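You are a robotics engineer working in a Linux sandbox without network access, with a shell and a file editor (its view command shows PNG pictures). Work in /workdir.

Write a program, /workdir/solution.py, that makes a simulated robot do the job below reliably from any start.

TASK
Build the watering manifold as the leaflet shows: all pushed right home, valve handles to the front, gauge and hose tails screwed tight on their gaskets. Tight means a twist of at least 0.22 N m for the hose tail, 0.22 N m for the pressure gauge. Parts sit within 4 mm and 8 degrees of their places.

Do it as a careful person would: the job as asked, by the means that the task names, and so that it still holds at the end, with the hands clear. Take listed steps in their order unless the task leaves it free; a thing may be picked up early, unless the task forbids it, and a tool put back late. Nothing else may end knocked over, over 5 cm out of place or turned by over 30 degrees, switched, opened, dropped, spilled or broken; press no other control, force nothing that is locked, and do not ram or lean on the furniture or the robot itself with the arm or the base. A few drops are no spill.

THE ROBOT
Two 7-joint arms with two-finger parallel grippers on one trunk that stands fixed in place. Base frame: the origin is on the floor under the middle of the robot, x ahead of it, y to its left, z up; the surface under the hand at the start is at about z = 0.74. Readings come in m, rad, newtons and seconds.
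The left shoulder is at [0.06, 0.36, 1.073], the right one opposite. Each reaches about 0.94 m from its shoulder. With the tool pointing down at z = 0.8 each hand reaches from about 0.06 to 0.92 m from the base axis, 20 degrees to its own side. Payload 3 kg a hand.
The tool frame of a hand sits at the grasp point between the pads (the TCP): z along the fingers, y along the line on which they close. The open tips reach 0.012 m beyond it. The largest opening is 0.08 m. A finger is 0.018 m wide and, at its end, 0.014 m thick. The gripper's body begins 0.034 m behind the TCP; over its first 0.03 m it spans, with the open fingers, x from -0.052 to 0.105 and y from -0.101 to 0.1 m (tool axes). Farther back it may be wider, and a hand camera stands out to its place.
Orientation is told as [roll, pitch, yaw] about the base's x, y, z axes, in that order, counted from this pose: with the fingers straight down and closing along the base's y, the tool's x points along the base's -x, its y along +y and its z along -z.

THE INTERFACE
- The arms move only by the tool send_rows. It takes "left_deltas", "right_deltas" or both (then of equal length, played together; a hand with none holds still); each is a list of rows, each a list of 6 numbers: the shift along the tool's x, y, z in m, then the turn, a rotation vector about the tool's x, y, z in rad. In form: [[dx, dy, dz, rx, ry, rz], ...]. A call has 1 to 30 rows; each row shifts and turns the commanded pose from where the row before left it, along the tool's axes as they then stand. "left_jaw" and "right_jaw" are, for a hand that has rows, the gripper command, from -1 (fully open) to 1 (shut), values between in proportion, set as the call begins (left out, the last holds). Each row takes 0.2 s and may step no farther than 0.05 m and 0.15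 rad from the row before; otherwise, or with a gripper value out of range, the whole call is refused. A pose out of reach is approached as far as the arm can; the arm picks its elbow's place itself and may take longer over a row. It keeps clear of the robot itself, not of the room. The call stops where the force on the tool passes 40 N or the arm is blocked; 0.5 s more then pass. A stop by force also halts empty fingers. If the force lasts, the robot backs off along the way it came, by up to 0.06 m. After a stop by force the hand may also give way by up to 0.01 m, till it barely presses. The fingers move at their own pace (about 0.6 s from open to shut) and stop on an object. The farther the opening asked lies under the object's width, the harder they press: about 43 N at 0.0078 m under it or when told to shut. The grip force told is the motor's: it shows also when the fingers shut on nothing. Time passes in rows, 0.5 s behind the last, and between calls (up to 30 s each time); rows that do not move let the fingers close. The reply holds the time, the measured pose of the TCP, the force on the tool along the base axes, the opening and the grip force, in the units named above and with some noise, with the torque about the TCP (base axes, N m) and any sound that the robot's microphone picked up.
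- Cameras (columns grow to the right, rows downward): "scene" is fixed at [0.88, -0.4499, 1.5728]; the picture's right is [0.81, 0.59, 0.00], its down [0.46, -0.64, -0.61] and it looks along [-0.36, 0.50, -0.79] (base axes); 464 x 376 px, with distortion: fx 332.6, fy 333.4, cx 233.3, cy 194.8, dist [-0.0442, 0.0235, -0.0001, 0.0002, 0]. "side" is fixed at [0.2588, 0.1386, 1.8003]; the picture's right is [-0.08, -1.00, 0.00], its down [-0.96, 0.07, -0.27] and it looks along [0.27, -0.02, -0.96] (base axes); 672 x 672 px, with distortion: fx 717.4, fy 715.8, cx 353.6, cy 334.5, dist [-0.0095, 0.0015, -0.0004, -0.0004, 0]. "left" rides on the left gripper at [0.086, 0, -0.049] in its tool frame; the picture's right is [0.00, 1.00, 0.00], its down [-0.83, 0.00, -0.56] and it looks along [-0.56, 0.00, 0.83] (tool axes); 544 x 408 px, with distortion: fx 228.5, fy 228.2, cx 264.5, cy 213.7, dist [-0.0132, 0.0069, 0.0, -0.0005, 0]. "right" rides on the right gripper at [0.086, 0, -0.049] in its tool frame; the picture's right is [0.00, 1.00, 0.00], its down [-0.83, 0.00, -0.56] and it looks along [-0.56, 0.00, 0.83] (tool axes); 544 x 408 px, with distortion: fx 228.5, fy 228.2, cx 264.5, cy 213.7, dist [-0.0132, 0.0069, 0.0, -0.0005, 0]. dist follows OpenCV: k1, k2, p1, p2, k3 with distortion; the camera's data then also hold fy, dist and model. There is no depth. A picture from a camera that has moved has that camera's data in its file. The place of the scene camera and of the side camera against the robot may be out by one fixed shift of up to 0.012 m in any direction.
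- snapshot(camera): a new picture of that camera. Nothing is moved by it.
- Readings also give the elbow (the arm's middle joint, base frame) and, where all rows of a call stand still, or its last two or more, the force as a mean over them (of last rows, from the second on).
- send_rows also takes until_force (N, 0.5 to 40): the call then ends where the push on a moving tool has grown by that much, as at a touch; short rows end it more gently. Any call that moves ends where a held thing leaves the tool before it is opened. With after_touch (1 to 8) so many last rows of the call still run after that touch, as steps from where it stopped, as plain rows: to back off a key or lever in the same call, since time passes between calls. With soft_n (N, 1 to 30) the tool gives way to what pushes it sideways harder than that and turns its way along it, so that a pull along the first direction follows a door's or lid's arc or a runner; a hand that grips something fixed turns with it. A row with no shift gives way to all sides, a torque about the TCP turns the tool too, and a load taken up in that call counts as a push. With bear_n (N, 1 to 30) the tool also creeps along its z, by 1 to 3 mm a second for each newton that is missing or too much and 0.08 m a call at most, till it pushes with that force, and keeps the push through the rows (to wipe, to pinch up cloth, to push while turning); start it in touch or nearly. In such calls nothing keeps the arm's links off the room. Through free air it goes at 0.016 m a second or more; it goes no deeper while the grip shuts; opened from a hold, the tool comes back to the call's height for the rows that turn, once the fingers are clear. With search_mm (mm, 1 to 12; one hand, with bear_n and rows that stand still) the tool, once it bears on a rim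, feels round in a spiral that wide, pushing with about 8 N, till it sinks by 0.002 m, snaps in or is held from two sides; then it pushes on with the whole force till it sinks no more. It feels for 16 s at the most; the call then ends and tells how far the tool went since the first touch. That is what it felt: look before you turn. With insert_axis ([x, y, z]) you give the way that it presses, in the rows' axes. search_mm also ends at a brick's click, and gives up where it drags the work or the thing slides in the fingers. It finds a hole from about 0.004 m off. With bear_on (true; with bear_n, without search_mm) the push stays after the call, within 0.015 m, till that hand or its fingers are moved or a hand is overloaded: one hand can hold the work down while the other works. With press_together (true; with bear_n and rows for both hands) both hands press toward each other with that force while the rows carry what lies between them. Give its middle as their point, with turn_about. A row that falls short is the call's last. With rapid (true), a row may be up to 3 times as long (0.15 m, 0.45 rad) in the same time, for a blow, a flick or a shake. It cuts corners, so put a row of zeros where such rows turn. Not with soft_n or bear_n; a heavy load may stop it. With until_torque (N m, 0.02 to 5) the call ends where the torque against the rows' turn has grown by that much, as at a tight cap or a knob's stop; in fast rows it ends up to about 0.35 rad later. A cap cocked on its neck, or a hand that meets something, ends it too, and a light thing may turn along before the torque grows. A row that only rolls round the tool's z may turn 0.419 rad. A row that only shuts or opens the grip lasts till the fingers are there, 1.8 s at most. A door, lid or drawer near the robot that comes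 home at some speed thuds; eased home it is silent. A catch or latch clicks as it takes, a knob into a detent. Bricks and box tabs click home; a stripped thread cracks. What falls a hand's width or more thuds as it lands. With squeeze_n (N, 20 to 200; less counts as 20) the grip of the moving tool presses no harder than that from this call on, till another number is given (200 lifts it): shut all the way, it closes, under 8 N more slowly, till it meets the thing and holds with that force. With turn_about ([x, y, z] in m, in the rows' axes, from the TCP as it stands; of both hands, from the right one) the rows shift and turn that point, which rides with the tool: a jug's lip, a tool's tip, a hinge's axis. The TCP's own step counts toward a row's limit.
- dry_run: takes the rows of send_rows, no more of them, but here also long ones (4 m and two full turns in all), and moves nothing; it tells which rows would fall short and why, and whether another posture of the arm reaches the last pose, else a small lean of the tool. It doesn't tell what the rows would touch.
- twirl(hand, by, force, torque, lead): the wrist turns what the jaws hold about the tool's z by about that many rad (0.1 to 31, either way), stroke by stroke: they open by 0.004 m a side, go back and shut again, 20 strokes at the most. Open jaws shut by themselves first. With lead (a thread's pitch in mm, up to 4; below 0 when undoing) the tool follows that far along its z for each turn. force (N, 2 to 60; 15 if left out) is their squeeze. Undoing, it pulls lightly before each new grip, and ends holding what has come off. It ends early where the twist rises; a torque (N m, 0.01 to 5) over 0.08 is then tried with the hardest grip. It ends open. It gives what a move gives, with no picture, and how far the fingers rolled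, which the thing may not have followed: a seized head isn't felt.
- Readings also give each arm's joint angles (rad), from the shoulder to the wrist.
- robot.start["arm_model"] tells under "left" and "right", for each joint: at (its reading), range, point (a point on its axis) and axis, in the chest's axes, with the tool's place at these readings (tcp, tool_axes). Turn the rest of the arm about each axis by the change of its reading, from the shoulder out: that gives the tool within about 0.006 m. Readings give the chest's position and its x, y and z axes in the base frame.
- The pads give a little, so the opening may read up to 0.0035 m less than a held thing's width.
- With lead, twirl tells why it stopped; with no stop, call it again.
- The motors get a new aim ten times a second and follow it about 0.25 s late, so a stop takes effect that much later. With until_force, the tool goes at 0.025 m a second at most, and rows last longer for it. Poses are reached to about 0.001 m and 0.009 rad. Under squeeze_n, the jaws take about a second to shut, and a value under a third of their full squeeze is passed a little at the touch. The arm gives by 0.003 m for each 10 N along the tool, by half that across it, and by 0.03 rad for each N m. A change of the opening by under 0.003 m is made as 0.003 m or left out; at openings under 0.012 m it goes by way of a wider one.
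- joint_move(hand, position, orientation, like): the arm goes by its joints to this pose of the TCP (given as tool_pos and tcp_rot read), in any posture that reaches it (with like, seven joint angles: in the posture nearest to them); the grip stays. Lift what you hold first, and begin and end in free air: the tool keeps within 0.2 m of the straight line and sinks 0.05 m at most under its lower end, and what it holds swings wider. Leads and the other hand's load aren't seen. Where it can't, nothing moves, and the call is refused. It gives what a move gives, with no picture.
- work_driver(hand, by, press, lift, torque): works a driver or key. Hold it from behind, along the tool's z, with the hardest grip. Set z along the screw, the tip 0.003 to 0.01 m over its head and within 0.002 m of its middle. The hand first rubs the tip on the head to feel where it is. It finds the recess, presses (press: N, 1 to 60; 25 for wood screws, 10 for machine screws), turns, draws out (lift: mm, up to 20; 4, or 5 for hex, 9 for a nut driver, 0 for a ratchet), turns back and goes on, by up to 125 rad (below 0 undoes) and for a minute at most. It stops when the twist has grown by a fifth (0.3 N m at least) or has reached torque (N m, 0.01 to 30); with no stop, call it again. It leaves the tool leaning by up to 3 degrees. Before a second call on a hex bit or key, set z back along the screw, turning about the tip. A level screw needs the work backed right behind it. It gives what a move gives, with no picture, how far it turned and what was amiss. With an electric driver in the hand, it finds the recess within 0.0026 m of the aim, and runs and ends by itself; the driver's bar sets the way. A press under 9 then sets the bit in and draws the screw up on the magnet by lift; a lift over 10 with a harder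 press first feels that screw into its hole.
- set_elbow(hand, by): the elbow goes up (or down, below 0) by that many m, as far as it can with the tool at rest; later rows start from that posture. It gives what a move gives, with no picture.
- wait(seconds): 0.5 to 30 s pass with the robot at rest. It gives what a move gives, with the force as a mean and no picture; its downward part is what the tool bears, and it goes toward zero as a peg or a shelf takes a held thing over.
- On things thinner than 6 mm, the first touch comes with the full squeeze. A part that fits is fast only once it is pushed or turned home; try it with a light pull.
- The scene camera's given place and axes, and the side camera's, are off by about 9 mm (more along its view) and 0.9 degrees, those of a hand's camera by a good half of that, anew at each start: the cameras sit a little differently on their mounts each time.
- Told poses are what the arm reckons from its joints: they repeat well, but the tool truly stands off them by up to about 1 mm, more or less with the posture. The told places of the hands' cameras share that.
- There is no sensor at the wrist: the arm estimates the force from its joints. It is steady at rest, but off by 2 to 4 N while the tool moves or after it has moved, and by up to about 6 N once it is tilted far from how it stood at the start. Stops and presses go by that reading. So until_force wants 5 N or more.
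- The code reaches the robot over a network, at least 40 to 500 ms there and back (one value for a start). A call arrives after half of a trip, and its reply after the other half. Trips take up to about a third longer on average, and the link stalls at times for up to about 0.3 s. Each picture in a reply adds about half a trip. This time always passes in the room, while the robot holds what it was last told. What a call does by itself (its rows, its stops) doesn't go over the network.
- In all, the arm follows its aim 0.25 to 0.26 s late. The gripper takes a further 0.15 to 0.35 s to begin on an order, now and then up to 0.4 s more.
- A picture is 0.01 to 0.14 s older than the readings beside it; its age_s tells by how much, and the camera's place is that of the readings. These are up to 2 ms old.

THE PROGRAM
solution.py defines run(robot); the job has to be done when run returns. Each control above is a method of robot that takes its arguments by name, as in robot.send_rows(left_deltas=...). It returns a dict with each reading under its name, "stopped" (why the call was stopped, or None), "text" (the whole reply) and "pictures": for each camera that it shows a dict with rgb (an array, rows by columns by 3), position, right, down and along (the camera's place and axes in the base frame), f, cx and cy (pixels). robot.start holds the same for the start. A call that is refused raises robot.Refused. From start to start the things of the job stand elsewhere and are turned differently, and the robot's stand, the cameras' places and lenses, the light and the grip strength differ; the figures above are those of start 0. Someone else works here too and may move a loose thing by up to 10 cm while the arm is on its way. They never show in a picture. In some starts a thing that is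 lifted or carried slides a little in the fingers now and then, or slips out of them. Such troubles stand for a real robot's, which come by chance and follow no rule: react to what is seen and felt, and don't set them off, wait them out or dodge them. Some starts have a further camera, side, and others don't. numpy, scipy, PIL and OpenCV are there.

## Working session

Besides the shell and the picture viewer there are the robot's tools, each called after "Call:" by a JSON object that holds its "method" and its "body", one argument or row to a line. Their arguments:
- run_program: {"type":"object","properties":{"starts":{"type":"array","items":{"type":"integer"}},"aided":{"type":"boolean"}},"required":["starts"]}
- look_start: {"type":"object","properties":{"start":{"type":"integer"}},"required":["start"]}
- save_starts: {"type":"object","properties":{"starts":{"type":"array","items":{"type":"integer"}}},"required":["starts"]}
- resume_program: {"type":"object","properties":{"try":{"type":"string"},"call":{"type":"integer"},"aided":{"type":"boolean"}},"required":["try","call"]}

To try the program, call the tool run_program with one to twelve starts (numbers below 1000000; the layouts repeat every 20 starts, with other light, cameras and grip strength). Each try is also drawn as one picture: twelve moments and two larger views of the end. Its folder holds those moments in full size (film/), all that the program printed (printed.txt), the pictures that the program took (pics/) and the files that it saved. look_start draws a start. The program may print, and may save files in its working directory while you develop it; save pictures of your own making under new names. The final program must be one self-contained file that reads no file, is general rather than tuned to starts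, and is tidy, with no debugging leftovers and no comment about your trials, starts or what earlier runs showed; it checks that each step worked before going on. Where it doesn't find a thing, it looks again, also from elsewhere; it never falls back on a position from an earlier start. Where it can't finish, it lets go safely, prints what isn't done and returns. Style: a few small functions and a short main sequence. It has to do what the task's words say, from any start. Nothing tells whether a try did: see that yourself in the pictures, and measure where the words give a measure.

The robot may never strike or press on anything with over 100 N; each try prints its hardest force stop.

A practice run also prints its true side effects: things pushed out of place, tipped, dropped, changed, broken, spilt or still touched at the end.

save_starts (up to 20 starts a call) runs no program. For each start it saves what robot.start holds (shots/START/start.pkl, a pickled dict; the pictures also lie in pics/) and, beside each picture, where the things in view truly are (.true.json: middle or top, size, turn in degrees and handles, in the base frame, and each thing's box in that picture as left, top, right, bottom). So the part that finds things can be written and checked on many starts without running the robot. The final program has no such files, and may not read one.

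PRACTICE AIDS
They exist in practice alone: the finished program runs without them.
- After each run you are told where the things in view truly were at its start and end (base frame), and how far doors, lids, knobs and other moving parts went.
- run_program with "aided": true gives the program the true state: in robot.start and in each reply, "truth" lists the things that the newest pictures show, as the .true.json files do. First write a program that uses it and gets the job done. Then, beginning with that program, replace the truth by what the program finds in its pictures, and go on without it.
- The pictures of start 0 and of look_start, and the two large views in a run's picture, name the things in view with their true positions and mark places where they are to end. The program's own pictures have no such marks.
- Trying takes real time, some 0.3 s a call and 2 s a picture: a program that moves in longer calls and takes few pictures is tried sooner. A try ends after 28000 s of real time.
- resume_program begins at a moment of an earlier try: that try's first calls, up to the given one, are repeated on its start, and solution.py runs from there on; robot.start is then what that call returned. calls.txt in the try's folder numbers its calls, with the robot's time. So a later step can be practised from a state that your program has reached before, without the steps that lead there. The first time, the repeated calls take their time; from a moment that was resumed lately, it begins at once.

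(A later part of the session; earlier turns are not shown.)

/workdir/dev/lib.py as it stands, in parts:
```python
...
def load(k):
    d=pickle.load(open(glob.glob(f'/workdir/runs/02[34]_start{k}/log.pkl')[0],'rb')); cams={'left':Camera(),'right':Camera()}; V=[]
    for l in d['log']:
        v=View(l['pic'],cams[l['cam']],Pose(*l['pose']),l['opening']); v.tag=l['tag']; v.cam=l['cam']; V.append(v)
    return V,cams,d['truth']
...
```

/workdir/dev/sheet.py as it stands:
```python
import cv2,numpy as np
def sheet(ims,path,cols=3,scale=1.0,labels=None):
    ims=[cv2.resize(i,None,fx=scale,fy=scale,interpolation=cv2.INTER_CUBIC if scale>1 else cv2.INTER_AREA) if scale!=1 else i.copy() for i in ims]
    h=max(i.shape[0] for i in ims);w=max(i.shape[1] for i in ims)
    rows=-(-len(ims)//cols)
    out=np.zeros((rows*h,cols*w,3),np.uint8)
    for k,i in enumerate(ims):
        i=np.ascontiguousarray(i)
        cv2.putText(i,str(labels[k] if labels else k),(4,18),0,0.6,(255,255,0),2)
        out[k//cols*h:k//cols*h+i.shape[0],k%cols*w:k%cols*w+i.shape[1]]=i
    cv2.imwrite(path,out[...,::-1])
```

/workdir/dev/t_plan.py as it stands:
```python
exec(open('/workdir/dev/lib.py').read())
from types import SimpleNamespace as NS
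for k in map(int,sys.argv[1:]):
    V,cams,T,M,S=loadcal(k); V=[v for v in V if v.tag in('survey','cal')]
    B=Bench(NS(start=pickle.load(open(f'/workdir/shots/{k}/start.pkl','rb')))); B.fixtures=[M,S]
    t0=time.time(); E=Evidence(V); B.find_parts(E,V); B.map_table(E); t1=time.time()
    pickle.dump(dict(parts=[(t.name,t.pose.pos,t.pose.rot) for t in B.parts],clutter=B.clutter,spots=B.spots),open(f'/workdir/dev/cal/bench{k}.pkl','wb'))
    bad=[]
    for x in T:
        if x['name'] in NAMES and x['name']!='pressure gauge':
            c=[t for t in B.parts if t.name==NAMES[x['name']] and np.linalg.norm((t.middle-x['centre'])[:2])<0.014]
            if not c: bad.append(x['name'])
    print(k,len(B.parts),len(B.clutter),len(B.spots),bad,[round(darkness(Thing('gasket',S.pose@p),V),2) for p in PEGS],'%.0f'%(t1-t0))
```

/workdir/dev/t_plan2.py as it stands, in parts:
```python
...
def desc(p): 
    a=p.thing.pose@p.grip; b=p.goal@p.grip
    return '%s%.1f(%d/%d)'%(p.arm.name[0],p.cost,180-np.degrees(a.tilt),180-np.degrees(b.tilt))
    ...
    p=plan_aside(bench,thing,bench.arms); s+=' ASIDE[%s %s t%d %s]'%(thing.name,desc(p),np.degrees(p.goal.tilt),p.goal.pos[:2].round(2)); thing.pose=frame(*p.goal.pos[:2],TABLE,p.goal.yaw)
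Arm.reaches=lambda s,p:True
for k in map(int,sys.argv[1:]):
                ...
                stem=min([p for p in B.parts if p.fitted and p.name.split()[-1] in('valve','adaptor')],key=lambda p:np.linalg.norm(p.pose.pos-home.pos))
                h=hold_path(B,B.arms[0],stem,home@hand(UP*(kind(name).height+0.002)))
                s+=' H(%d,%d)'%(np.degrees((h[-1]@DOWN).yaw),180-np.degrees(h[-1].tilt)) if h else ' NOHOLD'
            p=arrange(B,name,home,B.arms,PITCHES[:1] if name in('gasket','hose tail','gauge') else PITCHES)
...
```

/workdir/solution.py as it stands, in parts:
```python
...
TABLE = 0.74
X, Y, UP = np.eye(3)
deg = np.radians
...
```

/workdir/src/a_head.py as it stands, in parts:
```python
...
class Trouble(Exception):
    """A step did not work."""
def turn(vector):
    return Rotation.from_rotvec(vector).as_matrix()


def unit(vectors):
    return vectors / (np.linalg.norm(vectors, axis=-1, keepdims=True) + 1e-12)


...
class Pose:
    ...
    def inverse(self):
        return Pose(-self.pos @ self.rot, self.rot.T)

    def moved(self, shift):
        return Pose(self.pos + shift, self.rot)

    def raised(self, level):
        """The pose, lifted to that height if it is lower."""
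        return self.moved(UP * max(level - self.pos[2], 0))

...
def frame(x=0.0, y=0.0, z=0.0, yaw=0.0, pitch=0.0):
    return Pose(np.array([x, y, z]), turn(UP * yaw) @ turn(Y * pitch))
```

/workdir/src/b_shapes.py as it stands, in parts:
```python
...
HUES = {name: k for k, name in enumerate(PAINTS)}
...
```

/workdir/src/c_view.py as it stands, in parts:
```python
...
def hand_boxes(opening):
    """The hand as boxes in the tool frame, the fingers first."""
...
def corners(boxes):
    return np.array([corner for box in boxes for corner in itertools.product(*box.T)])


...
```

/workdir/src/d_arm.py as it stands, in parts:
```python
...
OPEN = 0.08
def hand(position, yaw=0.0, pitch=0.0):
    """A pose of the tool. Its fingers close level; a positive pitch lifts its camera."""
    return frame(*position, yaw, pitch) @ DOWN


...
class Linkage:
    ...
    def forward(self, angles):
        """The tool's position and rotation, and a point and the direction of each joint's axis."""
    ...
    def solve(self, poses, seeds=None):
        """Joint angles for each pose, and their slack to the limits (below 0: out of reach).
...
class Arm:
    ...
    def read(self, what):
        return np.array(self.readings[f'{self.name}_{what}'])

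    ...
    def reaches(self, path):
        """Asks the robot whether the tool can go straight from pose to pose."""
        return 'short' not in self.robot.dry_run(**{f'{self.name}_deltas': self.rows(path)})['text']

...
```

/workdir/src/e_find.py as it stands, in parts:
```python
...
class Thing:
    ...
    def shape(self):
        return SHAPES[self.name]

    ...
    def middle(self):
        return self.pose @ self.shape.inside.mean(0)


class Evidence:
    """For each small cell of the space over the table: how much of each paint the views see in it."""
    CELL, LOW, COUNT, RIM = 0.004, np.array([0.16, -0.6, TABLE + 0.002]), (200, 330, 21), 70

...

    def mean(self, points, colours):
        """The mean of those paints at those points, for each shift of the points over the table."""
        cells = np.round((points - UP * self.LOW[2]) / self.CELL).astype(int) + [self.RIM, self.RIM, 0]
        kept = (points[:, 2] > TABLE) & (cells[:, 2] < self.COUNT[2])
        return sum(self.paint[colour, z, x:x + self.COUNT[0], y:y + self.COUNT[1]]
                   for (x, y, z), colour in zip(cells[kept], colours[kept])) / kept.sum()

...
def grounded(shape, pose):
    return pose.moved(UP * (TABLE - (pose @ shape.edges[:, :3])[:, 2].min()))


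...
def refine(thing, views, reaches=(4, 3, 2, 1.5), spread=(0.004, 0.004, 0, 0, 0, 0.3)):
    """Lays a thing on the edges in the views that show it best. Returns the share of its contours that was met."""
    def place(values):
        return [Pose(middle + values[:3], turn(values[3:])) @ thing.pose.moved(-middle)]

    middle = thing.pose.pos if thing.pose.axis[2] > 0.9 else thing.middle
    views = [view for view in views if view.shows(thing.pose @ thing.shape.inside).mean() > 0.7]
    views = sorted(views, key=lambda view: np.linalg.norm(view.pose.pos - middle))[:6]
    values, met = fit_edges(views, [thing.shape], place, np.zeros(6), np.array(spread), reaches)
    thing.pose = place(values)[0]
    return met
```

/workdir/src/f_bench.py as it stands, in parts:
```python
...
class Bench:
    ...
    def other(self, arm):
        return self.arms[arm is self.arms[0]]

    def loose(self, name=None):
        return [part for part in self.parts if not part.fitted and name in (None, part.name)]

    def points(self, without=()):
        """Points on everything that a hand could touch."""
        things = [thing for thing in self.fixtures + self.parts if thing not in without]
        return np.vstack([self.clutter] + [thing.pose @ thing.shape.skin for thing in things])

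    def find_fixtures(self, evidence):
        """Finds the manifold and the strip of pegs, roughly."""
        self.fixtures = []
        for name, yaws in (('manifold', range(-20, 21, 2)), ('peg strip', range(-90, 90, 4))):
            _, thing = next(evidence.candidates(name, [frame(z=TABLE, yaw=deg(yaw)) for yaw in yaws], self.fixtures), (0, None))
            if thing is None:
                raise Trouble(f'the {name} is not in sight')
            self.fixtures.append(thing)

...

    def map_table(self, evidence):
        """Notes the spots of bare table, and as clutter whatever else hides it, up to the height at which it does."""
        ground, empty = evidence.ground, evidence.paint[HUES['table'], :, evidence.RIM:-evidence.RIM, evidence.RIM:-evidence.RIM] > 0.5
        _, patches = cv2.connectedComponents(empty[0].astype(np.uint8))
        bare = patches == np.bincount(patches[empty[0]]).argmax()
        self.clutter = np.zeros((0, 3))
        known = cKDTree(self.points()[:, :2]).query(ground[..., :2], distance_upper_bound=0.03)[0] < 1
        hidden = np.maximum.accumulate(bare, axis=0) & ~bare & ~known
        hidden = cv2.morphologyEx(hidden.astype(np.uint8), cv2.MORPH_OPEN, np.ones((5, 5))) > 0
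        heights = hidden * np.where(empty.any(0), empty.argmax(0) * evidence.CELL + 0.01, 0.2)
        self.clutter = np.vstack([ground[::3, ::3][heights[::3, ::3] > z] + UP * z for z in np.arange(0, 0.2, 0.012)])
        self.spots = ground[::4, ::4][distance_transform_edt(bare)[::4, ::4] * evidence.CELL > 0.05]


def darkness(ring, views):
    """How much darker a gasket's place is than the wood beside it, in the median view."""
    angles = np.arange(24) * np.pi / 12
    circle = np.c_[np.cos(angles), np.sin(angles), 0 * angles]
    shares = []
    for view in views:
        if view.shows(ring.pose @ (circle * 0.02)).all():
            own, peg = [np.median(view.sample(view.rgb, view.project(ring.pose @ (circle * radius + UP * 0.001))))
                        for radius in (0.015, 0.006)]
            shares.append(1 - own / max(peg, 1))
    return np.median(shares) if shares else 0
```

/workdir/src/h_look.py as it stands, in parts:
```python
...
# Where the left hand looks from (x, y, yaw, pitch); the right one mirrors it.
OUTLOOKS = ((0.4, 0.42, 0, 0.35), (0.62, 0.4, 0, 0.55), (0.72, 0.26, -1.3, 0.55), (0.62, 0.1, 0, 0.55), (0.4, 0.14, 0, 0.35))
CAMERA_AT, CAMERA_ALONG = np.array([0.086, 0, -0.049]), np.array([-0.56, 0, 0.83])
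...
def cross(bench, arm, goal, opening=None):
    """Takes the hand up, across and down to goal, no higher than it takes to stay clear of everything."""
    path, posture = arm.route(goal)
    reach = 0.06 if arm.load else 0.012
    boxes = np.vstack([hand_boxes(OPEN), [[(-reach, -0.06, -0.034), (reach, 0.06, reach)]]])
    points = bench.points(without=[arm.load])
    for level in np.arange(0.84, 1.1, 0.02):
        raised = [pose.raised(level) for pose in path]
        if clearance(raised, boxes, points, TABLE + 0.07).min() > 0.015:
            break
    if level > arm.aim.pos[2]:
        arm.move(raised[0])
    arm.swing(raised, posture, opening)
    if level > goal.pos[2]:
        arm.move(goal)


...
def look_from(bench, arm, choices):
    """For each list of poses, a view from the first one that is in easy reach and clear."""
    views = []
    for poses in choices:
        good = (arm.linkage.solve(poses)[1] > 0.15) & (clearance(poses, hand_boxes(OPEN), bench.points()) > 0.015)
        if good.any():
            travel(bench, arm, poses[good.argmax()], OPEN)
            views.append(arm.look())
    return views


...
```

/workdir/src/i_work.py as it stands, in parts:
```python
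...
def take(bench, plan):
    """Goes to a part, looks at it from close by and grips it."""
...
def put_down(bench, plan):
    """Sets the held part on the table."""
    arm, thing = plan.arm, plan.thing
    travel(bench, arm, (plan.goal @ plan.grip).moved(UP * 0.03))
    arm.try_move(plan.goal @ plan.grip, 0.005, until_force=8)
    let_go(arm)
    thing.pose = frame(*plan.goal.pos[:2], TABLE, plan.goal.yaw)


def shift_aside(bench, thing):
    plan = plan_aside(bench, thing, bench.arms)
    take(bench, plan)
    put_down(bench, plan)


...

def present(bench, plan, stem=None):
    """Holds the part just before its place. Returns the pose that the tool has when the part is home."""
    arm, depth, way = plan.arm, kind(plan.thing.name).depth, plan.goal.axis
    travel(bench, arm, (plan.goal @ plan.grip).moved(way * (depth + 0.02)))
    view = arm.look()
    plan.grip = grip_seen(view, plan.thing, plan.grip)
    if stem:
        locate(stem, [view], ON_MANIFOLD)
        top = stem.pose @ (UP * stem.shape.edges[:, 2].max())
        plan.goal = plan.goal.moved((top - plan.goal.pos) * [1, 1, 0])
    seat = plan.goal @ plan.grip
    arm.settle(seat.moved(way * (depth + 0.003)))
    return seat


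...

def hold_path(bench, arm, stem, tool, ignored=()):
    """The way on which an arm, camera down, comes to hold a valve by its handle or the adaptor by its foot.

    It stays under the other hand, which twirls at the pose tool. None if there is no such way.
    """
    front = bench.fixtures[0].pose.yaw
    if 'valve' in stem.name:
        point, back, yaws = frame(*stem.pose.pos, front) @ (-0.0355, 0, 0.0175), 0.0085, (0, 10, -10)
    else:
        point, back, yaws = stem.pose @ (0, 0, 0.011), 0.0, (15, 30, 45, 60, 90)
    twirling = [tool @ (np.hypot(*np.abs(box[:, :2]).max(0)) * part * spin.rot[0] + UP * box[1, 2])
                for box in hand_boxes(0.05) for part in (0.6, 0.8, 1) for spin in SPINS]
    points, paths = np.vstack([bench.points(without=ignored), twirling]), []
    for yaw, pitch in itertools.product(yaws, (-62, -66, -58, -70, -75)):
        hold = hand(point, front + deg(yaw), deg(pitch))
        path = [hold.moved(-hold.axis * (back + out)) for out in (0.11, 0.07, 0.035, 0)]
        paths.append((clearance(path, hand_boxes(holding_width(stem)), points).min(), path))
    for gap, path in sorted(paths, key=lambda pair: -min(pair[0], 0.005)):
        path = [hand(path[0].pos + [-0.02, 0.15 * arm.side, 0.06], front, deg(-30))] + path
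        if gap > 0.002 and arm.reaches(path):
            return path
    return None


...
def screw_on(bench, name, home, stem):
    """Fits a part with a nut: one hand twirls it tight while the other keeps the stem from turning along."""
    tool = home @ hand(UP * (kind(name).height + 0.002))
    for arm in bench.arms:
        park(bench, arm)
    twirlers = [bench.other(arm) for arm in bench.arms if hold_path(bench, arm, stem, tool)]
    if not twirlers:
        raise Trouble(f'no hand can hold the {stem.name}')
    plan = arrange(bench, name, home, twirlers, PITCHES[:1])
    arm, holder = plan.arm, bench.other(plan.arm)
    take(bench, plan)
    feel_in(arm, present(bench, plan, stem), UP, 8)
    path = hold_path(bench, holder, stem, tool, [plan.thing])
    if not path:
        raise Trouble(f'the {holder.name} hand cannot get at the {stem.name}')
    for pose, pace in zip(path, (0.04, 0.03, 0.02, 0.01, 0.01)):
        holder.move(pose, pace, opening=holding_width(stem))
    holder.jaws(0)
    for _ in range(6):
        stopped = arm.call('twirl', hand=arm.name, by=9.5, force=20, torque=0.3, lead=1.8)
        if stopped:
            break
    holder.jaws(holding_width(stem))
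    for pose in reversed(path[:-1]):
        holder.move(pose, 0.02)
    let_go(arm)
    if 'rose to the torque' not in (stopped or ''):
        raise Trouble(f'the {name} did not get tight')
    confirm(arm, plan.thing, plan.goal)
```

View /workdir/v/a.png

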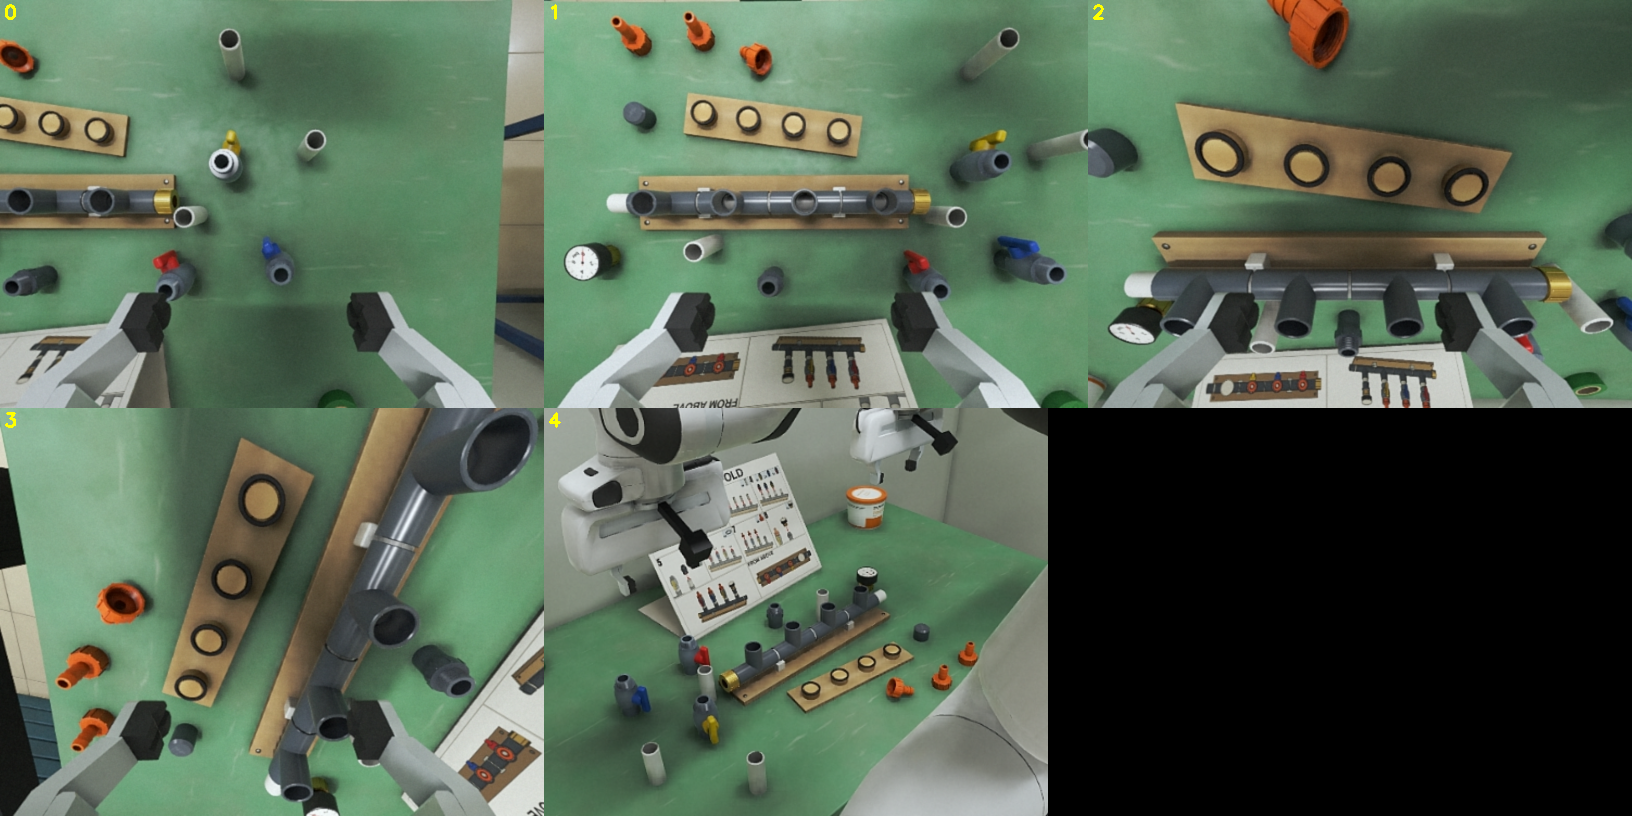

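```bash
cd /workdir; cat > /tmp/t.py <<'E'
exec(open('/workdir/dev/lib.py').read())
ims=[cv2.resize(cv2.imread('/workdir/shots/17/pics/000_scene.png')[...,::-1],None,fx=2,fy=2),cv2.imread('/workdir/shots/17/pics/000_side.png')[...,::-1]]
print([i.shape for i in ims])
sheet(ims,'/workdir/v/a.png',2,1)
E
python /tmp/t.py; cat shots/17/pics/000_scene.json shots/17/pics/000_side.json
```

```text
[(752, 928, 3), (672, 672, 3)]
{"position": [-0.0478, 0.6447, 1.4143], "right": [-0.6702, -0.7422, 0.0], "down": [-0.4259, 0.3846, -0.8189], "along": [0.6078, -0.5489, -0.5739], "f": 487.5, "cx": 233.3, "cy": 194.8, "fy": 488.6, "dist": [-0.0442, 0.0235, -0.0001, 0.0002, 0], "model": "radial", "age_s": 0.065}{"position": [0.1311, 0.1859, 1.7498], "right": [-0.405, -0.9143, 0.0], "down": [-0.8478, 0.3755, -0.3746], "along": [0.3425, -0.1517, -0.9272], "f": 717.3, "cx": 353.6, "cy": 334.5, "fy": 715.7, "dist": [-0.0095, 0.0015, -0.0004, -0.0004, 0], "model": "radial", "age_s": 0.1}
```

View /workdir/v/a.png

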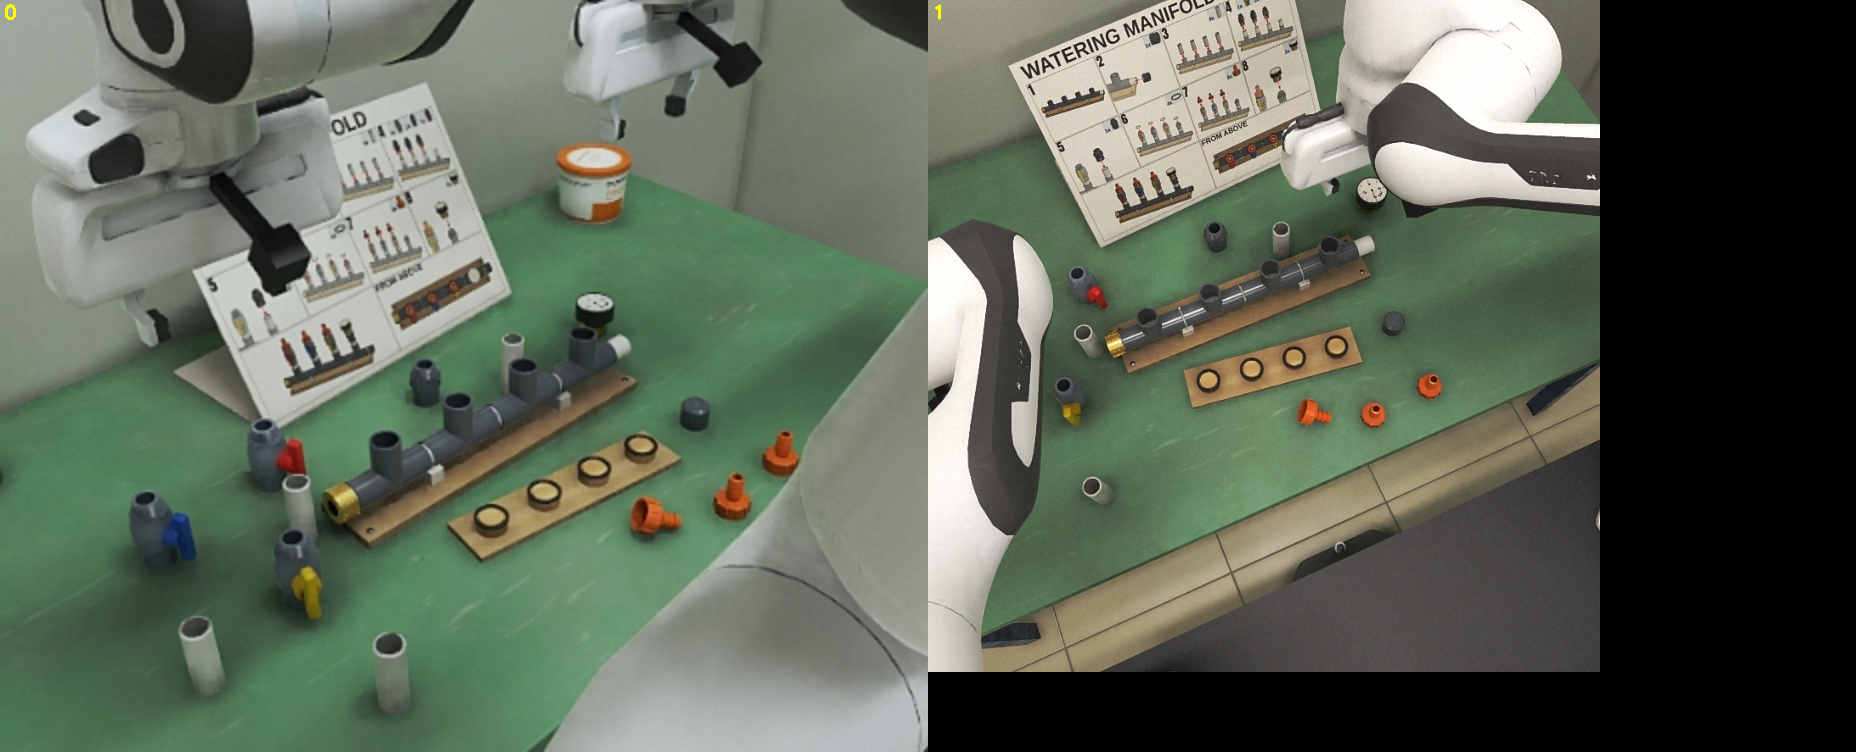

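```bash
cd /workdir; cat > /tmp/t.py <<'E'
import json,numpy as np
def ray(c,u,v):
    c=json.load(open(f'/workdir/shots/17/pics/000_{c}.json')); x=(u-c['cx'])/c['f']; y=(v-c['cy'])/c['fy']; r=x*x+y*y; g=1+c['dist'][0]*r
    return np.array(c['position']),np.array(c['along'])+x/g*np.array(c['right'])+y/g*np.array(c['down'])
def onz(c,u,v,z=0.74):
    o,d=ray(c,u,v); return o+d*(z-o[2])/d[2]
bl=onz('scene',136,216.5); br=onz('scene',255,147.5); print(bl,br,onz('side',175,246)); e=(br-bl)/np.linalg.norm(br-bl)
o,d=ray('scene',213.5,41.5); p=o+d*((br-o)@e)/(d@e); print(p,p-br)
b=onz('side',175,246); o,d=ray('side',82,65); p=o+d*((b-o)@e)/(d@e); print(p,p-b)
E
python /tmp/t.py
```

```text
[0.75081818 0.22114458 0.74      ] [ 0.7964008  -0.19950261  0.74      ] [0.75970138 0.21989249 0.74      ]
[ 0.94761191 -0.18311691  1.0056808 ] [0.15121111 0.0163857  0.2656808 ]
[0.93134794 0.23849264 0.97956429] [0.17164656 0.01860015 0.23956429]
```

```bash
cd /workdir; python - <<'E'
s=open('src/f_bench.py').read()
old=s[s.index("    def points(self, without"):s.index("    def find_fixtures")]
new='''    def points(self, without=()):
        """Points on everything that a hand could touch."""
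        return np.vstack([self.clutter] + [thing.skin for thing in self.fixtures + self.parts if thing not in without])

'''
s=s.replace(old,new)
old=s[s.index("    def map_table"):s.index("def darkness")]
new='''    def map_table(self, evidence):
        """Notes the spots of bare table. Whatever else hides the table is clutter, as tall as a leaning leaflet."""
        ground, empty = evidence.ground, evidence.empty()
        _, patches = cv2.connectedComponents(empty[0].astype(np.uint8))
        bare = patches == np.bincount(patches[empty[0]]).argmax()
        self.spots, self.clutter = ground[distance_transform_edt(bare) * evidence.CELL > 0.05][::7], np.zeros((0, 3))
        known = cKDTree(self.points()[:, :2]).query(ground[..., :2], distance_upper_bound=0.03)[0] < 1
        hidden = np.maximum.accumulate(bare, axis=0) & ~bare & ~known
        hidden = cv2.morphologyEx(hidden.astype(np.uint8), cv2.MORPH_OPEN, np.ones((5, 5)))
        slope = 0.05 + 1.8 * cv2.dilate(np.cumsum(hidden, axis=0) * evidence.CELL, np.ones((1, 21)))
        heights = hidden * np.where(empty.any(0), empty.argmax(0) * evidence.CELL + 0.01, np.minimum(slope, 0.28))
        shell = [(heights > z) & (cv2.erode(heights, np.ones((7, 7))) < z + 0.012) for z in np.arange(24) * 0.012]
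        self.clutter = np.vstack([ground[::3, ::3][layer[::3, ::3]] + UP * k * 0.012 for k, layer in enumerate(shell)])


'''
s=s.replace(old,new)
open('src/f_bench.py','w').write(s)
s=open('src/e_find.py').read()
s=s.replace('''        return self.pose @ self.shape.inside.mean(0)
''','''        return self.pose @ self.shape.inside.mean(0)

    @property
    def skin(self):
        return self.pose @ self.shape.skin
''')
s=s.replace('''    def mean(self, points, colours):''','''    def empty(self):
        return self.paint[HUES['table'], :, self.RIM:-self.RIM, self.RIM:-self.RIM] > 0.5

    def mean(self, points, colours):''')
s=s.replace('''    middle = thing.pose.pos if thing.pose.axis[2] > 0.9 else thing.middle
''','''    upright = thing.pose.axis[2] > 0.9
    middle = thing.pose.pos if upright else thing.middle
    spread = np.multiply(spread, [1, 1, 1, 1, 1, 'valve' in thing.name or not upright])
''').replace("np.zeros(6), np.array(spread), reaches","np.zeros(6), spread, reaches")
open('src/e_find.py','w').write(s)
E
cat > src/g_plan.py <<'E'
# ---------------------------------------------------------------- planning

@dataclass
class Kind:
    """How a part is handled: where over its foot it is gripped, its width there, and how far it goes on."""
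    height: float
    width: float
    depth: float


KINDS = {'end': Kind(0.022, 0.032, 0.022), 'riser': Kind(0.058, 0.026, 0.0275), 'valve': Kind(0.05, 0.04, 0.024),
         'adaptor': Kind(0.028, 0.036, 0.024), 'gasket': Kind(0.004, 0.034, 0.014), 'tail': Kind(0.018, 0.034, 0.0105),
         'gauge': Kind(0.046, 0.05, 0.0105)}
PITCHES = deg([0, -15, 15, -27, 27, 42, 55])
SPINS = [frame(yaw=yaw) for yaw in deg(np.arange(0, 360, 15))]
PLAY = 0.016  # by this much the jaws are wider than a part when they come and go
TOUCH = 0.002  # a smaller gap counts as touching
SHIFT_COST = 5


def kind(name):
    return KINDS[name.split()[-1]]


@dataclass
class Plan:
    """An arm takes a thing by a grip (the tool in the thing's frame) and brings it to a goal."""
    cost: float
    arm: Arm
    thing: Thing
    grip: Pose
    goal: Pose

    def poses(self):
        return way_in(self.thing.pose @ self.grip, UP) + way_in(self.goal @ self.grip, way_out(self.goal))


def way_out(goal):
    return goal.axis if goal.pos[2] > TABLE + 0.03 else UP


def way_in(pose, way):
    return [pose.moved(way * step) for step in (0, 0.02, 0.045)]


def lowest(pose, boxes):
    return (pose @ corners(boxes))[:, 2].min() - TABLE


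def clearance(poses, boxes, *clouds):
    """For each pose of the tool and each cloud of points: how far the tool's boxes stay from it, up to 2 cm."""
    points, owners = np.vstack(clouds), np.repeat(np.arange(len(clouds)), [len(cloud) for cloud in clouds])
    low, high = boxes[:, 0].min(0) - 0.02, boxes[:, 1].max(0) + 0.02
    gaps = np.full((len(poses), len(clouds)), 0.02)
    for pose, row in zip(poses, gaps):
        local = pose.inverse() @ points
        near = np.flatnonzero((local[:, 0] > low[0]) & (local[:, 0] < high[0]))
        near = near[((local[near] > low) & (local[near] < high)).all(1)]
        beyond = np.maximum(boxes[:, None, 0] - local[near], local[near] - boxes[:, None, 1])
        np.minimum.at(row, owners[near], beyond.max(-1).min(0))
    return gaps


def crowding(gaps):
    """The cost of such gaps: the first is that to what is fixed, the others are to parts that could be shifted."""
    if gaps[0] < TOUCH:
        return np.inf
    return SHIFT_COST * np.sum(gaps < TOUCH) + 3 * max(1 - gaps[gaps >= TOUCH].min() / 0.012, 0) ** 2


def costs(arm, poses, way, boxes, clouds):
    """How awkward each pose is for the arm, when it comes in against that way; infinite where it can't."""
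    keys = np.round([np.r_[pose.pos * 10, pose.rot.ravel()] for pose in poses], 2) + 0.0
    _, first, back = np.unique(keys, axis=0, return_index=True, return_inverse=True)
    poses, cost = [poses[k] for k in first], np.full(len(first), np.inf)
    angles, slack = arm.linkage.solve(poses)
    slack = np.minimum(slack, arm.linkage.solve([pose.moved(way * 0.04 + UP * 0.06) for pose in poses])[1])
    elbow_room = cKDTree(np.vstack(clouds)).query(arm.linkage.forward(angles)[2][:, 5])[0]
    clouds = [cloud[np.linalg.norm(cloud - poses[0].pos, axis=1) < 0.36] for cloud in clouds]
    for k in np.flatnonzero((slack > 0.04) & (elbow_room > 0.075)):
        if lowest(poses[k], boxes) > 0.001:
            cost[k] = (crowding(clearance(way_in(poses[k], way), boxes, *clouds).min(0)) + np.pi - poses[k].tilt
                       + 0.1 * abs(angles[k, 6]) + 2 * max(1 - slack[k] / 0.4, 0) ** 2)
    return cost[back.ravel()]


def grips(thing, pitches):
    """The ways to take a thing: poses of the tool in the thing's frame."""
    point, axis = thing.pose @ (UP * kind(thing.name).height), thing.pose.axis
    if abs(axis[2]) < 0.9:
        yaws = np.arctan2(axis[1], axis[0]) + deg([0, 180])
    elif 'valve' in thing.name:
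        yaws = thing.pose.yaw + deg([-30, -15, 0, 15, 30, 150, 165, 180, 195, 210])
    else:
        yaws = thing.pose.yaw + deg(np.arange(0, 360, 30 if thing.name == 'gasket' else 15))
    levels = [0.002 - lowest(hand([0, 0, 0], 0, pitch), hand_boxes(OPEN)) for pitch in pitches]
    return [thing.pose.inverse() @ hand(point, yaw, pitch).raised(level)
            for yaw in yaws for pitch, level in zip(pitches, levels)]


def best_plan(bench, arms, things, goals, pitches=PITCHES, limit=np.inf):
    """The least awkward way to bring one of the things to one of the goals, or None if it costs more than limit."""
    best = None
    for choice in (pitches[:1], pitches[1:]):
        for arm, thing in itertools.product(arms, things) if len(choice) else ():
            options, boxes = grips(thing, choice), hand_boxes(kind(thing.name).width + PLAY)
            others = [part for part in bench.loose() if part is not thing]
            skins = [part.skin for part in others]
            taking = costs(arm, [thing.pose @ grip for grip in options], UP, boxes, [bench.points(others), *skins])
            usable = np.flatnonzero(taking < limit)
            if len(usable):
                placing = costs(arm, [goal @ options[k] for k in usable for goal in goals], way_out(goals[0]), boxes,
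                                [bench.points(bench.loose()), *skins])
                total = taking[usable, None] + placing.reshape(len(usable), -1)
                k, goal = np.unravel_index(total.argmin(), total.shape)
                if total.min() < limit:
                    best, limit = Plan(total.min(), arm, thing, options[usable[k]], goals[goal]), total.min()
        if limit < 1.3:
            break
    return best


def blockers(bench, poses, opening, but=None):
    """The loose parts that the hand would touch at those poses."""
    return [part for part in bench.loose()
            if part is not but and clearance(poses, hand_boxes(opening), part.skin).min() < TOUCH]


def free_spots(bench, thing, busy):
    """A few spots with room around them, off the busy poses of a hand, by preference in reach of both arms."""
    spots = bench.spots[:, :2]
    room = cKDTree(np.vstack([bench.points()] + [pose @ corners(hand_boxes(OPEN)) for pose in busy])[:, :2]).query(spots)[0]
    reach = np.array([np.linalg.norm(spots - arm.linkage.points[0, :2], axis=1) for arm in bench.arms])
    merit = np.minimum(room, 0.1) - 0.4 * np.maximum(reach.max(0) - 0.74, 0) - 0.4 * np.maximum(0.36 - reach.min(0), 0)
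    merit = np.where(room > 0.05, merit - 0.02 * np.linalg.norm(spots - thing.middle[:2], axis=1), -np.inf)
    for _ in range(4):
        best = spots[merit.argmax()]
        if np.isfinite(merit.max()):
            yield np.r_[best, 0]
        merit[np.linalg.norm(spots - best, axis=1) < 0.1] = -np.inf


def plan_aside(bench, thing, busy=()):
    """A plan for putting a thing on a free spot, as nearly upright as the hand can turn it; None if there is none."""
    centred = thing.pose.moved(-thing.middle)
    hinge = unit(np.cross(centred.axis + X * 1e-6, UP))
    swings = [centred.tilt] + [swing for swing in deg([87, 76, 0]) if swing < centred.tilt - 0.01]
    for swing, spot in itertools.product(swings, list(free_spots(bench, thing, busy))):
        turned = grounded(thing.shape, Pose(spot * 0, turn(hinge * swing)) @ centred)
        plan = best_plan(bench, bench.arms, [thing], [(spin @ turned).moved(spot + UP * 0.001) for spin in SPINS],
                         limit=SHIFT_COST)
        if plan:
            return plan
    return None


def holding_width(stem):
    return 0.036 if 'valve' in stem.name else 0.046


def hold_path(bench, arm, stem, nut):
    """The way on which an arm, camera down, comes to hold a valve by its handle or the adaptor by its foot.

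    It stays under the other hand, which twirls the nut. Returns the cost and the poses; these are None if there is no way.
    """
    front, boxes = bench.fixtures[0].pose.yaw, hand_boxes(holding_width(stem))
    if 'valve' in stem.name:
        point, yaws = frame(*stem.pose.pos, front) @ (-0.0355, 0, 0.0175), (0, 10, -10)
    else:
        point, yaws = stem.pose @ (0, 0, 0.006), (15, 25, 35, 45, 60, 75, 90)
    tool = nut.pose @ hand(UP * kind(nut.name).height)
    twirling = [tool @ (np.hypot(*np.abs(box[:, :2]).max(0)) * part * spin.rot[0] + UP * box[1, 2])
                for box in hand_boxes(kind(nut.name).width + 0.008) for part in (0.6, 0.8, 1) for spin in SPINS]
    clouds = [np.vstack([bench.points(bench.loose()), nut.skin, twirling])] + [part.skin for part in bench.loose()]
    options = []
    for yaw, pitch in itertools.product(yaws, (-62, -66, -70, -74, -77)):
        hold = hand(point, front + deg(yaw), deg(pitch))
        path = [hold.moved(-hold.axis * (0.008 + out)) for out in (0.11, 0.07, 0.035, 0.015, 0)]
        options.append((crowding(clearance(path, boxes, *clouds).min(0)) + abs(yaw) / 200, path))
    for cost, path in sorted(options, key=lambda option: option[0]):
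        path = [hand(path[0].pos + [-0.02, 0.15 * arm.side, 0.08], front, deg(-30))] + path
        if np.isfinite(cost) and arm.reaches(path):
            return cost, path
    return np.inf, None
E
python - <<'E'
s=open('/workdir/src/h_look.py').read()
s=s.replace("if clearance(raised, boxes, points, TABLE + 0.07).min() > 0.015:","if min(lowest(pose, boxes) for pose in raised) > 0.085 and clearance(raised, boxes, points).min() > 0.015:")
s=s.replace("bench.points()) > 0.015)","bench.points())[:, 0] > 0.015)").replace("1.01]","1.04]").replace("(0.72, 0.26, -1.3, 0.55)","(0.7, 0.26, -1.3, 0.55)")
open('/workdir/src/h_look.py','w').write(s)
s=open('/workdir/src/i_work.py').read()
old=s[s.index("def shift_aside"):s.index("def present")]
new='''def shift_aside(bench, things, busy=()):
    """Moves the first of those things that can be moved to a free spot."""
    for thing in things:
        plan = plan_aside(bench, thing, busy)
        if plan:
            take(bench, plan)
            return put_down(bench, plan)
    raise Trouble(f'the {things[0].name} cannot be shifted')


def arrange(bench, name, home, arms, pitches=PITCHES):
    """A plan for bringing such a part home. What prevents that is moved first: a neighbour, or the part itself."""
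    goals = [home] if 'valve' in name else [home @ spin for spin in SPINS]
    for _ in range(7):
        things = bench.loose(name)
        if not things:
            raise Trouble(f'no {name} is in sight')
        plan = best_plan(bench, arms, [thing for thing in things if len(pitches) > 1 or thing.pose.tilt < 0.3], goals, pitches)
        in_the_way = blockers(bench, plan.poses(), kind(name).width + PLAY, but=plan.thing) if plan else []
        if plan and not in_the_way:
            return plan
        shift_aside(bench, in_the_way + things, plan.poses() if plan else ())
    raise Trouble(f'there is no way to bring the {name} to its place')


'''
s=s.replace(old,new)
s=s.replace("    thing.pose = frame(*plan.goal.pos[:2], TABLE, plan.goal.yaw)\n","    thing.pose = frame(*plan.goal.pos[:2], TABLE, plan.goal.yaw) if plan.goal.tilt < 0.7 else plan.goal\n")
old=s[s.index("def hold_path"):s.index("    plan = arrange(bench, name, home, twirlers")]
new='''def choose_twirlers(bench, stem, nut):
    """The arms that may twirl the nut because the other one can hold the stem; parts in its way are moved."""
    for _ in range(4):
        for arm in bench.arms:
            park(bench, arm)
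        ways = [hold_path(bench, arm, stem, nut) for arm in bench.arms]
        twirlers = [bench.other(arm) for arm, (cost, _) in zip(bench.arms, ways) if cost < SHIFT_COST]
        _, path = min(ways, key=lambda way: way[0])
        if twirlers:
            return twirlers
        if path:
            shift_aside(bench, blockers(bench, path, holding_width(stem)), path)
    raise Trouble(f'no hand can hold the {stem.name}')


def screw_on(bench, name, home, stem):
    """Fits a part with a nut: one hand twirls it tight while the other keeps the stem from turning along."""
    twirlers = choose_twirlers(bench, stem, Thing(name, home))
'''
s=s.replace(old,new)
s=s.replace('''    path = hold_path(bench, holder, stem, tool, [plan.thing])
    if not path:''','''    cost, path = hold_path(bench, holder, stem, Thing(name, plan.goal))
    if cost > SHIFT_COST:''').replace("(0.04, 0.03, 0.02, 0.01, 0.01)","(0.04, 0.03, 0.02, 0.02, 0.01, 0.01)")
open('/workdir/src/i_work.py','w').write(s)
s=open('/workdir/dev/t_plan2.py').read()
old=s[s.index("def shift_aside"):s.index("Arm.reaches")]
new='''def take(bench,p): pass
def park(b,a): pass
def put_down(bench,p):
    global s
    thing=p.thing; s+=' ASIDE[%s %s t%d %s]'%(thing.name,desc(p),np.degrees(p.goal.tilt),p.goal.pos[:2].round(2)); thing.pose=frame(*p.goal.pos[:2],TABLE,p.goal.yaw) if p.goal.tilt<0.7 else p.goal
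'''
s=s.replace(old,new)
s=s.replace("h=hold_path(B,B.arms[0],stem,home@hand(UP*(kind(name).height+0.002)))","choose_twirlers(B,stem,Thing(name,home)); c,h=hold_path(B,B.arms[0],stem,Thing(name,home))").replace("' H(%d,%d)'%(","' H%.1f(%d,%d)'%(c,")
open('/workdir/dev/t_plan2.py','w').write(s)
E
dev/par.sh dev/t_plan.py | cut -c1-40 | head -5;  dev/par.sh dev/t_plan2.py
```

```text
0 17 3708 2792 [] [np.float32(0.69), np.
1 17 2079 2472 [] [np.float32(0.76), np.
2 17 4314 2827 [] [np.float32(0.74), np.
3 17 3332 2704 [] [np.float32(0.72), np.
4 17 3599 3065 [] [np.float32(0.75), np.
 0 ASIDE[hose tail r0.5 t0 [0.38 0.16]] st:r2.4(54/37) ri:l0.5 ri:l0.5 ri:l0.5 ri:l0.8 re:l0.6 bl:l0.8 ye:r0.7 ad:r0.5 ga:l2.5 ga:r2.5 ga:r2.5 ga:l2.2 H0.5(0,65) ho:l0.8 H0.5(0,65) ho:r1.0 H0.5(0,65) ho:r1.0 H1.5(15,77) ga:r0.5 11s
 1 ASIDE[gauge l0.5 t0 [ 0.42 -0.29]] st:r2.3(54/37) ri:l0.5 ri:l0.5 ri:r0.5 ri:l0.6 re:l0.7 bl:l0.9 ye:l1.1 ad:r0.5 ga:l2.5 ga:l2.5 ga:r2.5 ga:l2.2 H0.5(0,65) ho:l0.8 H0.5(0,65) ASIDE[hose tail r0.5 t112 [ 0.43 -0.17]] ASIDE[hose tail l2.1(54/31) t25 [ 0.57 -0.18]] ho:l0.8 H0.5(0,65) ASIDE[hose tail r2.1(55/31) t25 [0.42 0.18]] ho:r0.9 H1.5(15,77) ga:l0.5 12s
 2 ASIDE[gauge r0.5 t0 [0.32 0.04]] st:r2.4(27/63) ri:r0.5 ri:l0.5 ri:l0.5 ri:r0.5 re:l0.9 bl:l0.9 ye:r0.7 ad:r0.5 ga:r2.5 ga:r2.5 ga:r2.6 ga:l2.2 H0.5(0,65) ho:l0.8 H0.5(0,70) ho:l0.8 H0.5(0,65) ASIDE[hose tail l2.3(55/31) t25 [0.37 0.17]] ho:r1.0 H1.5(14,77) ga:r0.5 9s
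 3 ASIDE[gauge r0.5 t0 [ 0.47 -0.24]] st:r2.4(27/63) ri:l0.5 ri:l0.5 ri:r0.7 ri:l1.2(15/15) re:l0.7 bl:l0.8 ye:r0.7 ad:l0.4 ga:l2.5 ga:r2.5 ga:r2.6 ga:l2.6 H0.5(0,65) ho:l0.8 H0.5(0,65) ho:l0.9 H0.5(0,70) ho:l0.9 H1.7(25,77) ga:r0.5 9s
 4 ASIDE[stop end l1.1 t0 [ 0.41 -0.28]] st:r2.3(54/37) ri:l0.5 ri:r0.5 ri:l0.5 ri:r0.5 re:l0.8 bl:l0.9 ye:r0.7 ad:l0.5 ga:l2.5 ga:l2.6 ga:r2.6 TROUBLE the gasket cannot be shifted 9s
 5 st:r2.5(27/63) ri:r0.5 ri:r0.5 ri:r0.5 ri:r0.5 re:l0.7 bl:l0.9 ye:r0.7 ad:l0.4 ga:r2.5 ga:r2.5 ga:r2.5 ga:l2.1 H0.5(0,74) ho:l0.8 H0.5(0,70) ho:l0.8 H0.5(0,70) ASIDE[hose tail l2.3(42/33) t36 [0.27 0.01]] ho:r0.8 H1.5(14,77) ga:l0.5 10s
 6 ASIDE[gauge r0.5 t0 [0.38 0.09]] ASIDE[adaptor r0.6 t0 [0.48 0.15]] st:r2.3(27/63) ri:r0.5 ri:l0.5 ri:r0.5 ri:l0.5 re:l0.7 bl:l0.8 ye:l0.8 ad:l0.5 ga:r2.5 ga:r2.5 ga:r2.5 ga:l2.1 H0.5(0,65) ho:l0.8 H0.5(0,65) ho:l0.9 H0.5(0,70) ASIDE[hose tail l2.3(55/31) t25 [0.47 0.18]] ho:r0.9 H1.7(44,77) ga:r0.5 10s
 7 ASIDE[riser r0.5 t0 [0.33 0.08]] ASIDE[adaptor r0.5 t0 [0.48 0.26]] st:r2.9(27/63) ri:r0.5 ri:l0.5 ri:l0.5 ri:l0.5 re:l0.7 bl:r1.0 ye:l0.9 ad:l0.5 ga:r2.5 ga:r2.5 ga:r2.6 ga:r2.2 H0.5(0,65) ho:l0.8 H0.5(0,65) ho:l1.0 H0.5(0,70) ASIDE[hose tail l2.3(55/31) t25 [0.32 0.07]] ho:l0.9 H1.6(25,77) ga:l0.5 11s
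 8 ASIDE[gauge r0.6 t0 [0.62 0.12]] st:r2.4(54/37) ri:l0.5 ri:l0.5 ri:r0.5 ri:l1.1 re:l0.8 bl:l0.8 ye:l1.5(15/15) ad:l0.5 ga:l2.5 ga:r2.6 ga:r2.5 ga:r2.3 H0.5(0,65) ASIDE[hose tail r0.5 t0 [ 0.41 -0.13]] ho:l0.9 H0.5(0,70) ASIDE[hose tail l2.2(54/31) t25 [ 0.41 -0.13]] ho:r0.9 H0.5(0,65) ASIDE[hose tail l2.3(27/59) t25 [ 0.38 -0.09]] ho:r0.9 H1.5(15,77) ASIDE[gauge l2.4(15/15) t0 [ 0.57 -0.17]] ga:l0.5 12s
 9 ASIDE[gauge r0.9 t0 [ 0.42 -0.28]] st:r3.1(27/63) ri:l0.5 ri:l0.5 ri:r0.5 ri:l0.6 re:l0.7 bl:l0.8 ye:l0.8 ad:r0.5 ga:l2.5 ga:r2.5 ga:r2.5 ga:r2.2 H0.5(0,65) ho:l0.8 H0.5(0,65) ho:l0.9 H0.5(0,70) ho:r0.9 H1.5(15,77) ga:r0.9 8s
10 ASIDE[gauge r0.6 t0 [0.4  0.28]] ASIDE[adaptor r0.5 t0 [0.33 0.16]] st:r2.3(27/63) ri:l0.5 ri:l0.5 ri:r0.5 ri:l0.6 re:l0.6 bl:l0.8 ye:l0.8 ad:r0.5 ga:r2.5 ga:r2.5 ga:r2.5 ga:r2.2 H0.5(0,65) ho:r0.9 H0.5(0,70) ho:l0.7 H0.5(0,65) ho:l0.8 H1.5(15,77) ga:r0.5 9s
11 st:r2.4(54/37) ri:l0.5 ri:l0.5 ri:l0.5 ri:l1.1(15/15) re:l0.6 bl:l0.9 ye:r0.7 ad:l0.5 ga:l2.5 ga:r2.5 ga:r2.5 ga:l2.1 H0.5(0,70) ho:l0.7 H0.5(0,65) ASIDE[hose tail l1.6 t112 [ 0.4  -0.14]] ASIDE[hose tail r2.2(27/59) t25 [ 0.42 -0.28]] ho:l0.9 H0.5(0,65) ASIDE[hose tail l2.1(14/60) t36 [ 0.39 -0.12]] ho:r0.9 H1.5(14,77) ga:r0.5 15s
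12 ASIDE[gauge r0.5 t0 [0.42 0.3 ]] st:r2.4(54/37) ri:l0.5 ri:r0.5 ri:l0.5 ri:r0.5 re:l0.7 bl:l0.8 ye:r0.8 ad:r0.5 ga:l2.5 ga:r2.5 ga:r2.5 ga:r2.2 H0.5(0,65) ho:l0.8 H0.5(0,70) ho:l0.8 H0.5(0,70) ASIDE[hose tail r2.2(27/59) t25 [0.42 0.01]] ho:r0.9 H1.6(24,77) ga:r0.5 9s
13 ASIDE[gauge r0.5 t0 [ 0.68 -0.09]] st:r2.4(54/37) ri:l0.5 ri:r0.5 ri:r0.5 ri:r0.5 re:l0.8 bl:l0.9 ye:l0.8 ad:r0.5 ga:r2.5 ga:r2.5 ga:r2.5 ga:l2.1 H0.5(0,65) ho:r0.8 H0.5(0,65) ho:l0.8 H0.5(0,65) ASIDE[hose tail l2.0(15/60) t36 [ 0.42 -0.24]] ho:l0.9 H1.5(14,77) ga:r0.5 11s
14 ASIDE[gauge r0.5 t0 [0.4  0.24]] st:r2.6(27/63) ri:l0.5 ri:l0.5 ri:r0.5 ri:l0.5 re:l0.6 bl:r0.8 ye:l0.8 ad:l0.4 ga:r2.5 ga:r2.5 ga:r2.5 ga:l2.2 H0.5(0,70) ho:l0.8 H0.5(0,65) ho:l0.8 H0.5(0,70) ho:l0.8 H1.6(35,77) ga:r0.5 9s
15 ASIDE[adaptor l0.5 t0 [ 0.32 -0.28]] st:r2.4(27/63) ri:r0.5 ri:r0.5 ri:r0.5 ri:r0.6 re:l0.8 bl:l0.8 ye:r0.7 ad:l0.4 ga:r2.6 ga:r2.6 ga:r2.6 ga:r2.2 H0.5(0,65) ho:l0.8 H0.5(0,70) ho:l0.8 H0.5(0,70) ASIDE[hose tail l2.1(55/31) t25 [ 0.4  -0.28]] ho:l0.8 H1.8(59,77) ga:r0.5 10s
16 ASIDE[adaptor l0.5 t0 [ 0.37 -0.1 ]] st:r2.4(54/37) ri:l0.5 ri:l0.5 ri:r0.5 ri:l0.6 re:l0.7 bl:l0.9 ye:l0.8 ad:l0.5 ga:l2.5 ga:l2.6 TROUBLE the gasket cannot be shifted 12s
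17 st:r2.6(54/37) ri:r0.5 ri:l0.5 ri:r0.6 ri:l0.6 re:l0.7 bl:l0.8 ye:l0.8 ad:l1.0(15/15) ga:l2.5 ga:r2.5 ga:r2.6 ga:l2.1 H0.5(0,65) ho:l0.7 H0.5(0,65) ho:l0.8 H0.5(0,70) ASIDE[hose tail l2.2(54/31) t25 [ 0.39 -0.18]] ho:l0.9 H1.5(14,77) ga:r0.5 10s
18 st:r3.0(54/35) ri:r0.5 ri:l0.5 ri:r0.5 ri:l0.6 re:l0.7 bl:l0.8 ye:r0.7 ad:r0.5 ga:r2.5 ga:r2.5 ga:r2.5 ga:l2.2 H0.5(0,65) ho:l0.8 H0.5(0,70) ho:l0.9 H0.5(0,65) ASIDE[hose tail r2.2(54/31) t25 [0.34 0.11]] ho:r0.9 H1.7(44,77) ga:r0.5 9s
19 ASIDE[adaptor l0.5 t0 [ 0.3  -0.11]] st:r2.4(54/37) ri:l0.5 ri:r0.5 ri:l0.5 ri:r0.6 re:l0.7 bl:r0.9 ye:l1.0 ad:l0.4 ga:l2.5 ga:r2.6 ga:r2.6 ga:l2.2 H0.5(0,65) ho:l1.0 H0.5(0,65) ho:r0.9 H0.5(0,65) ASIDE[hose tail l2.1(54/31) t25 [ 0.4  -0.21]] ho:l0.9 H1.5(14,77) ga:r0.5 10s
```

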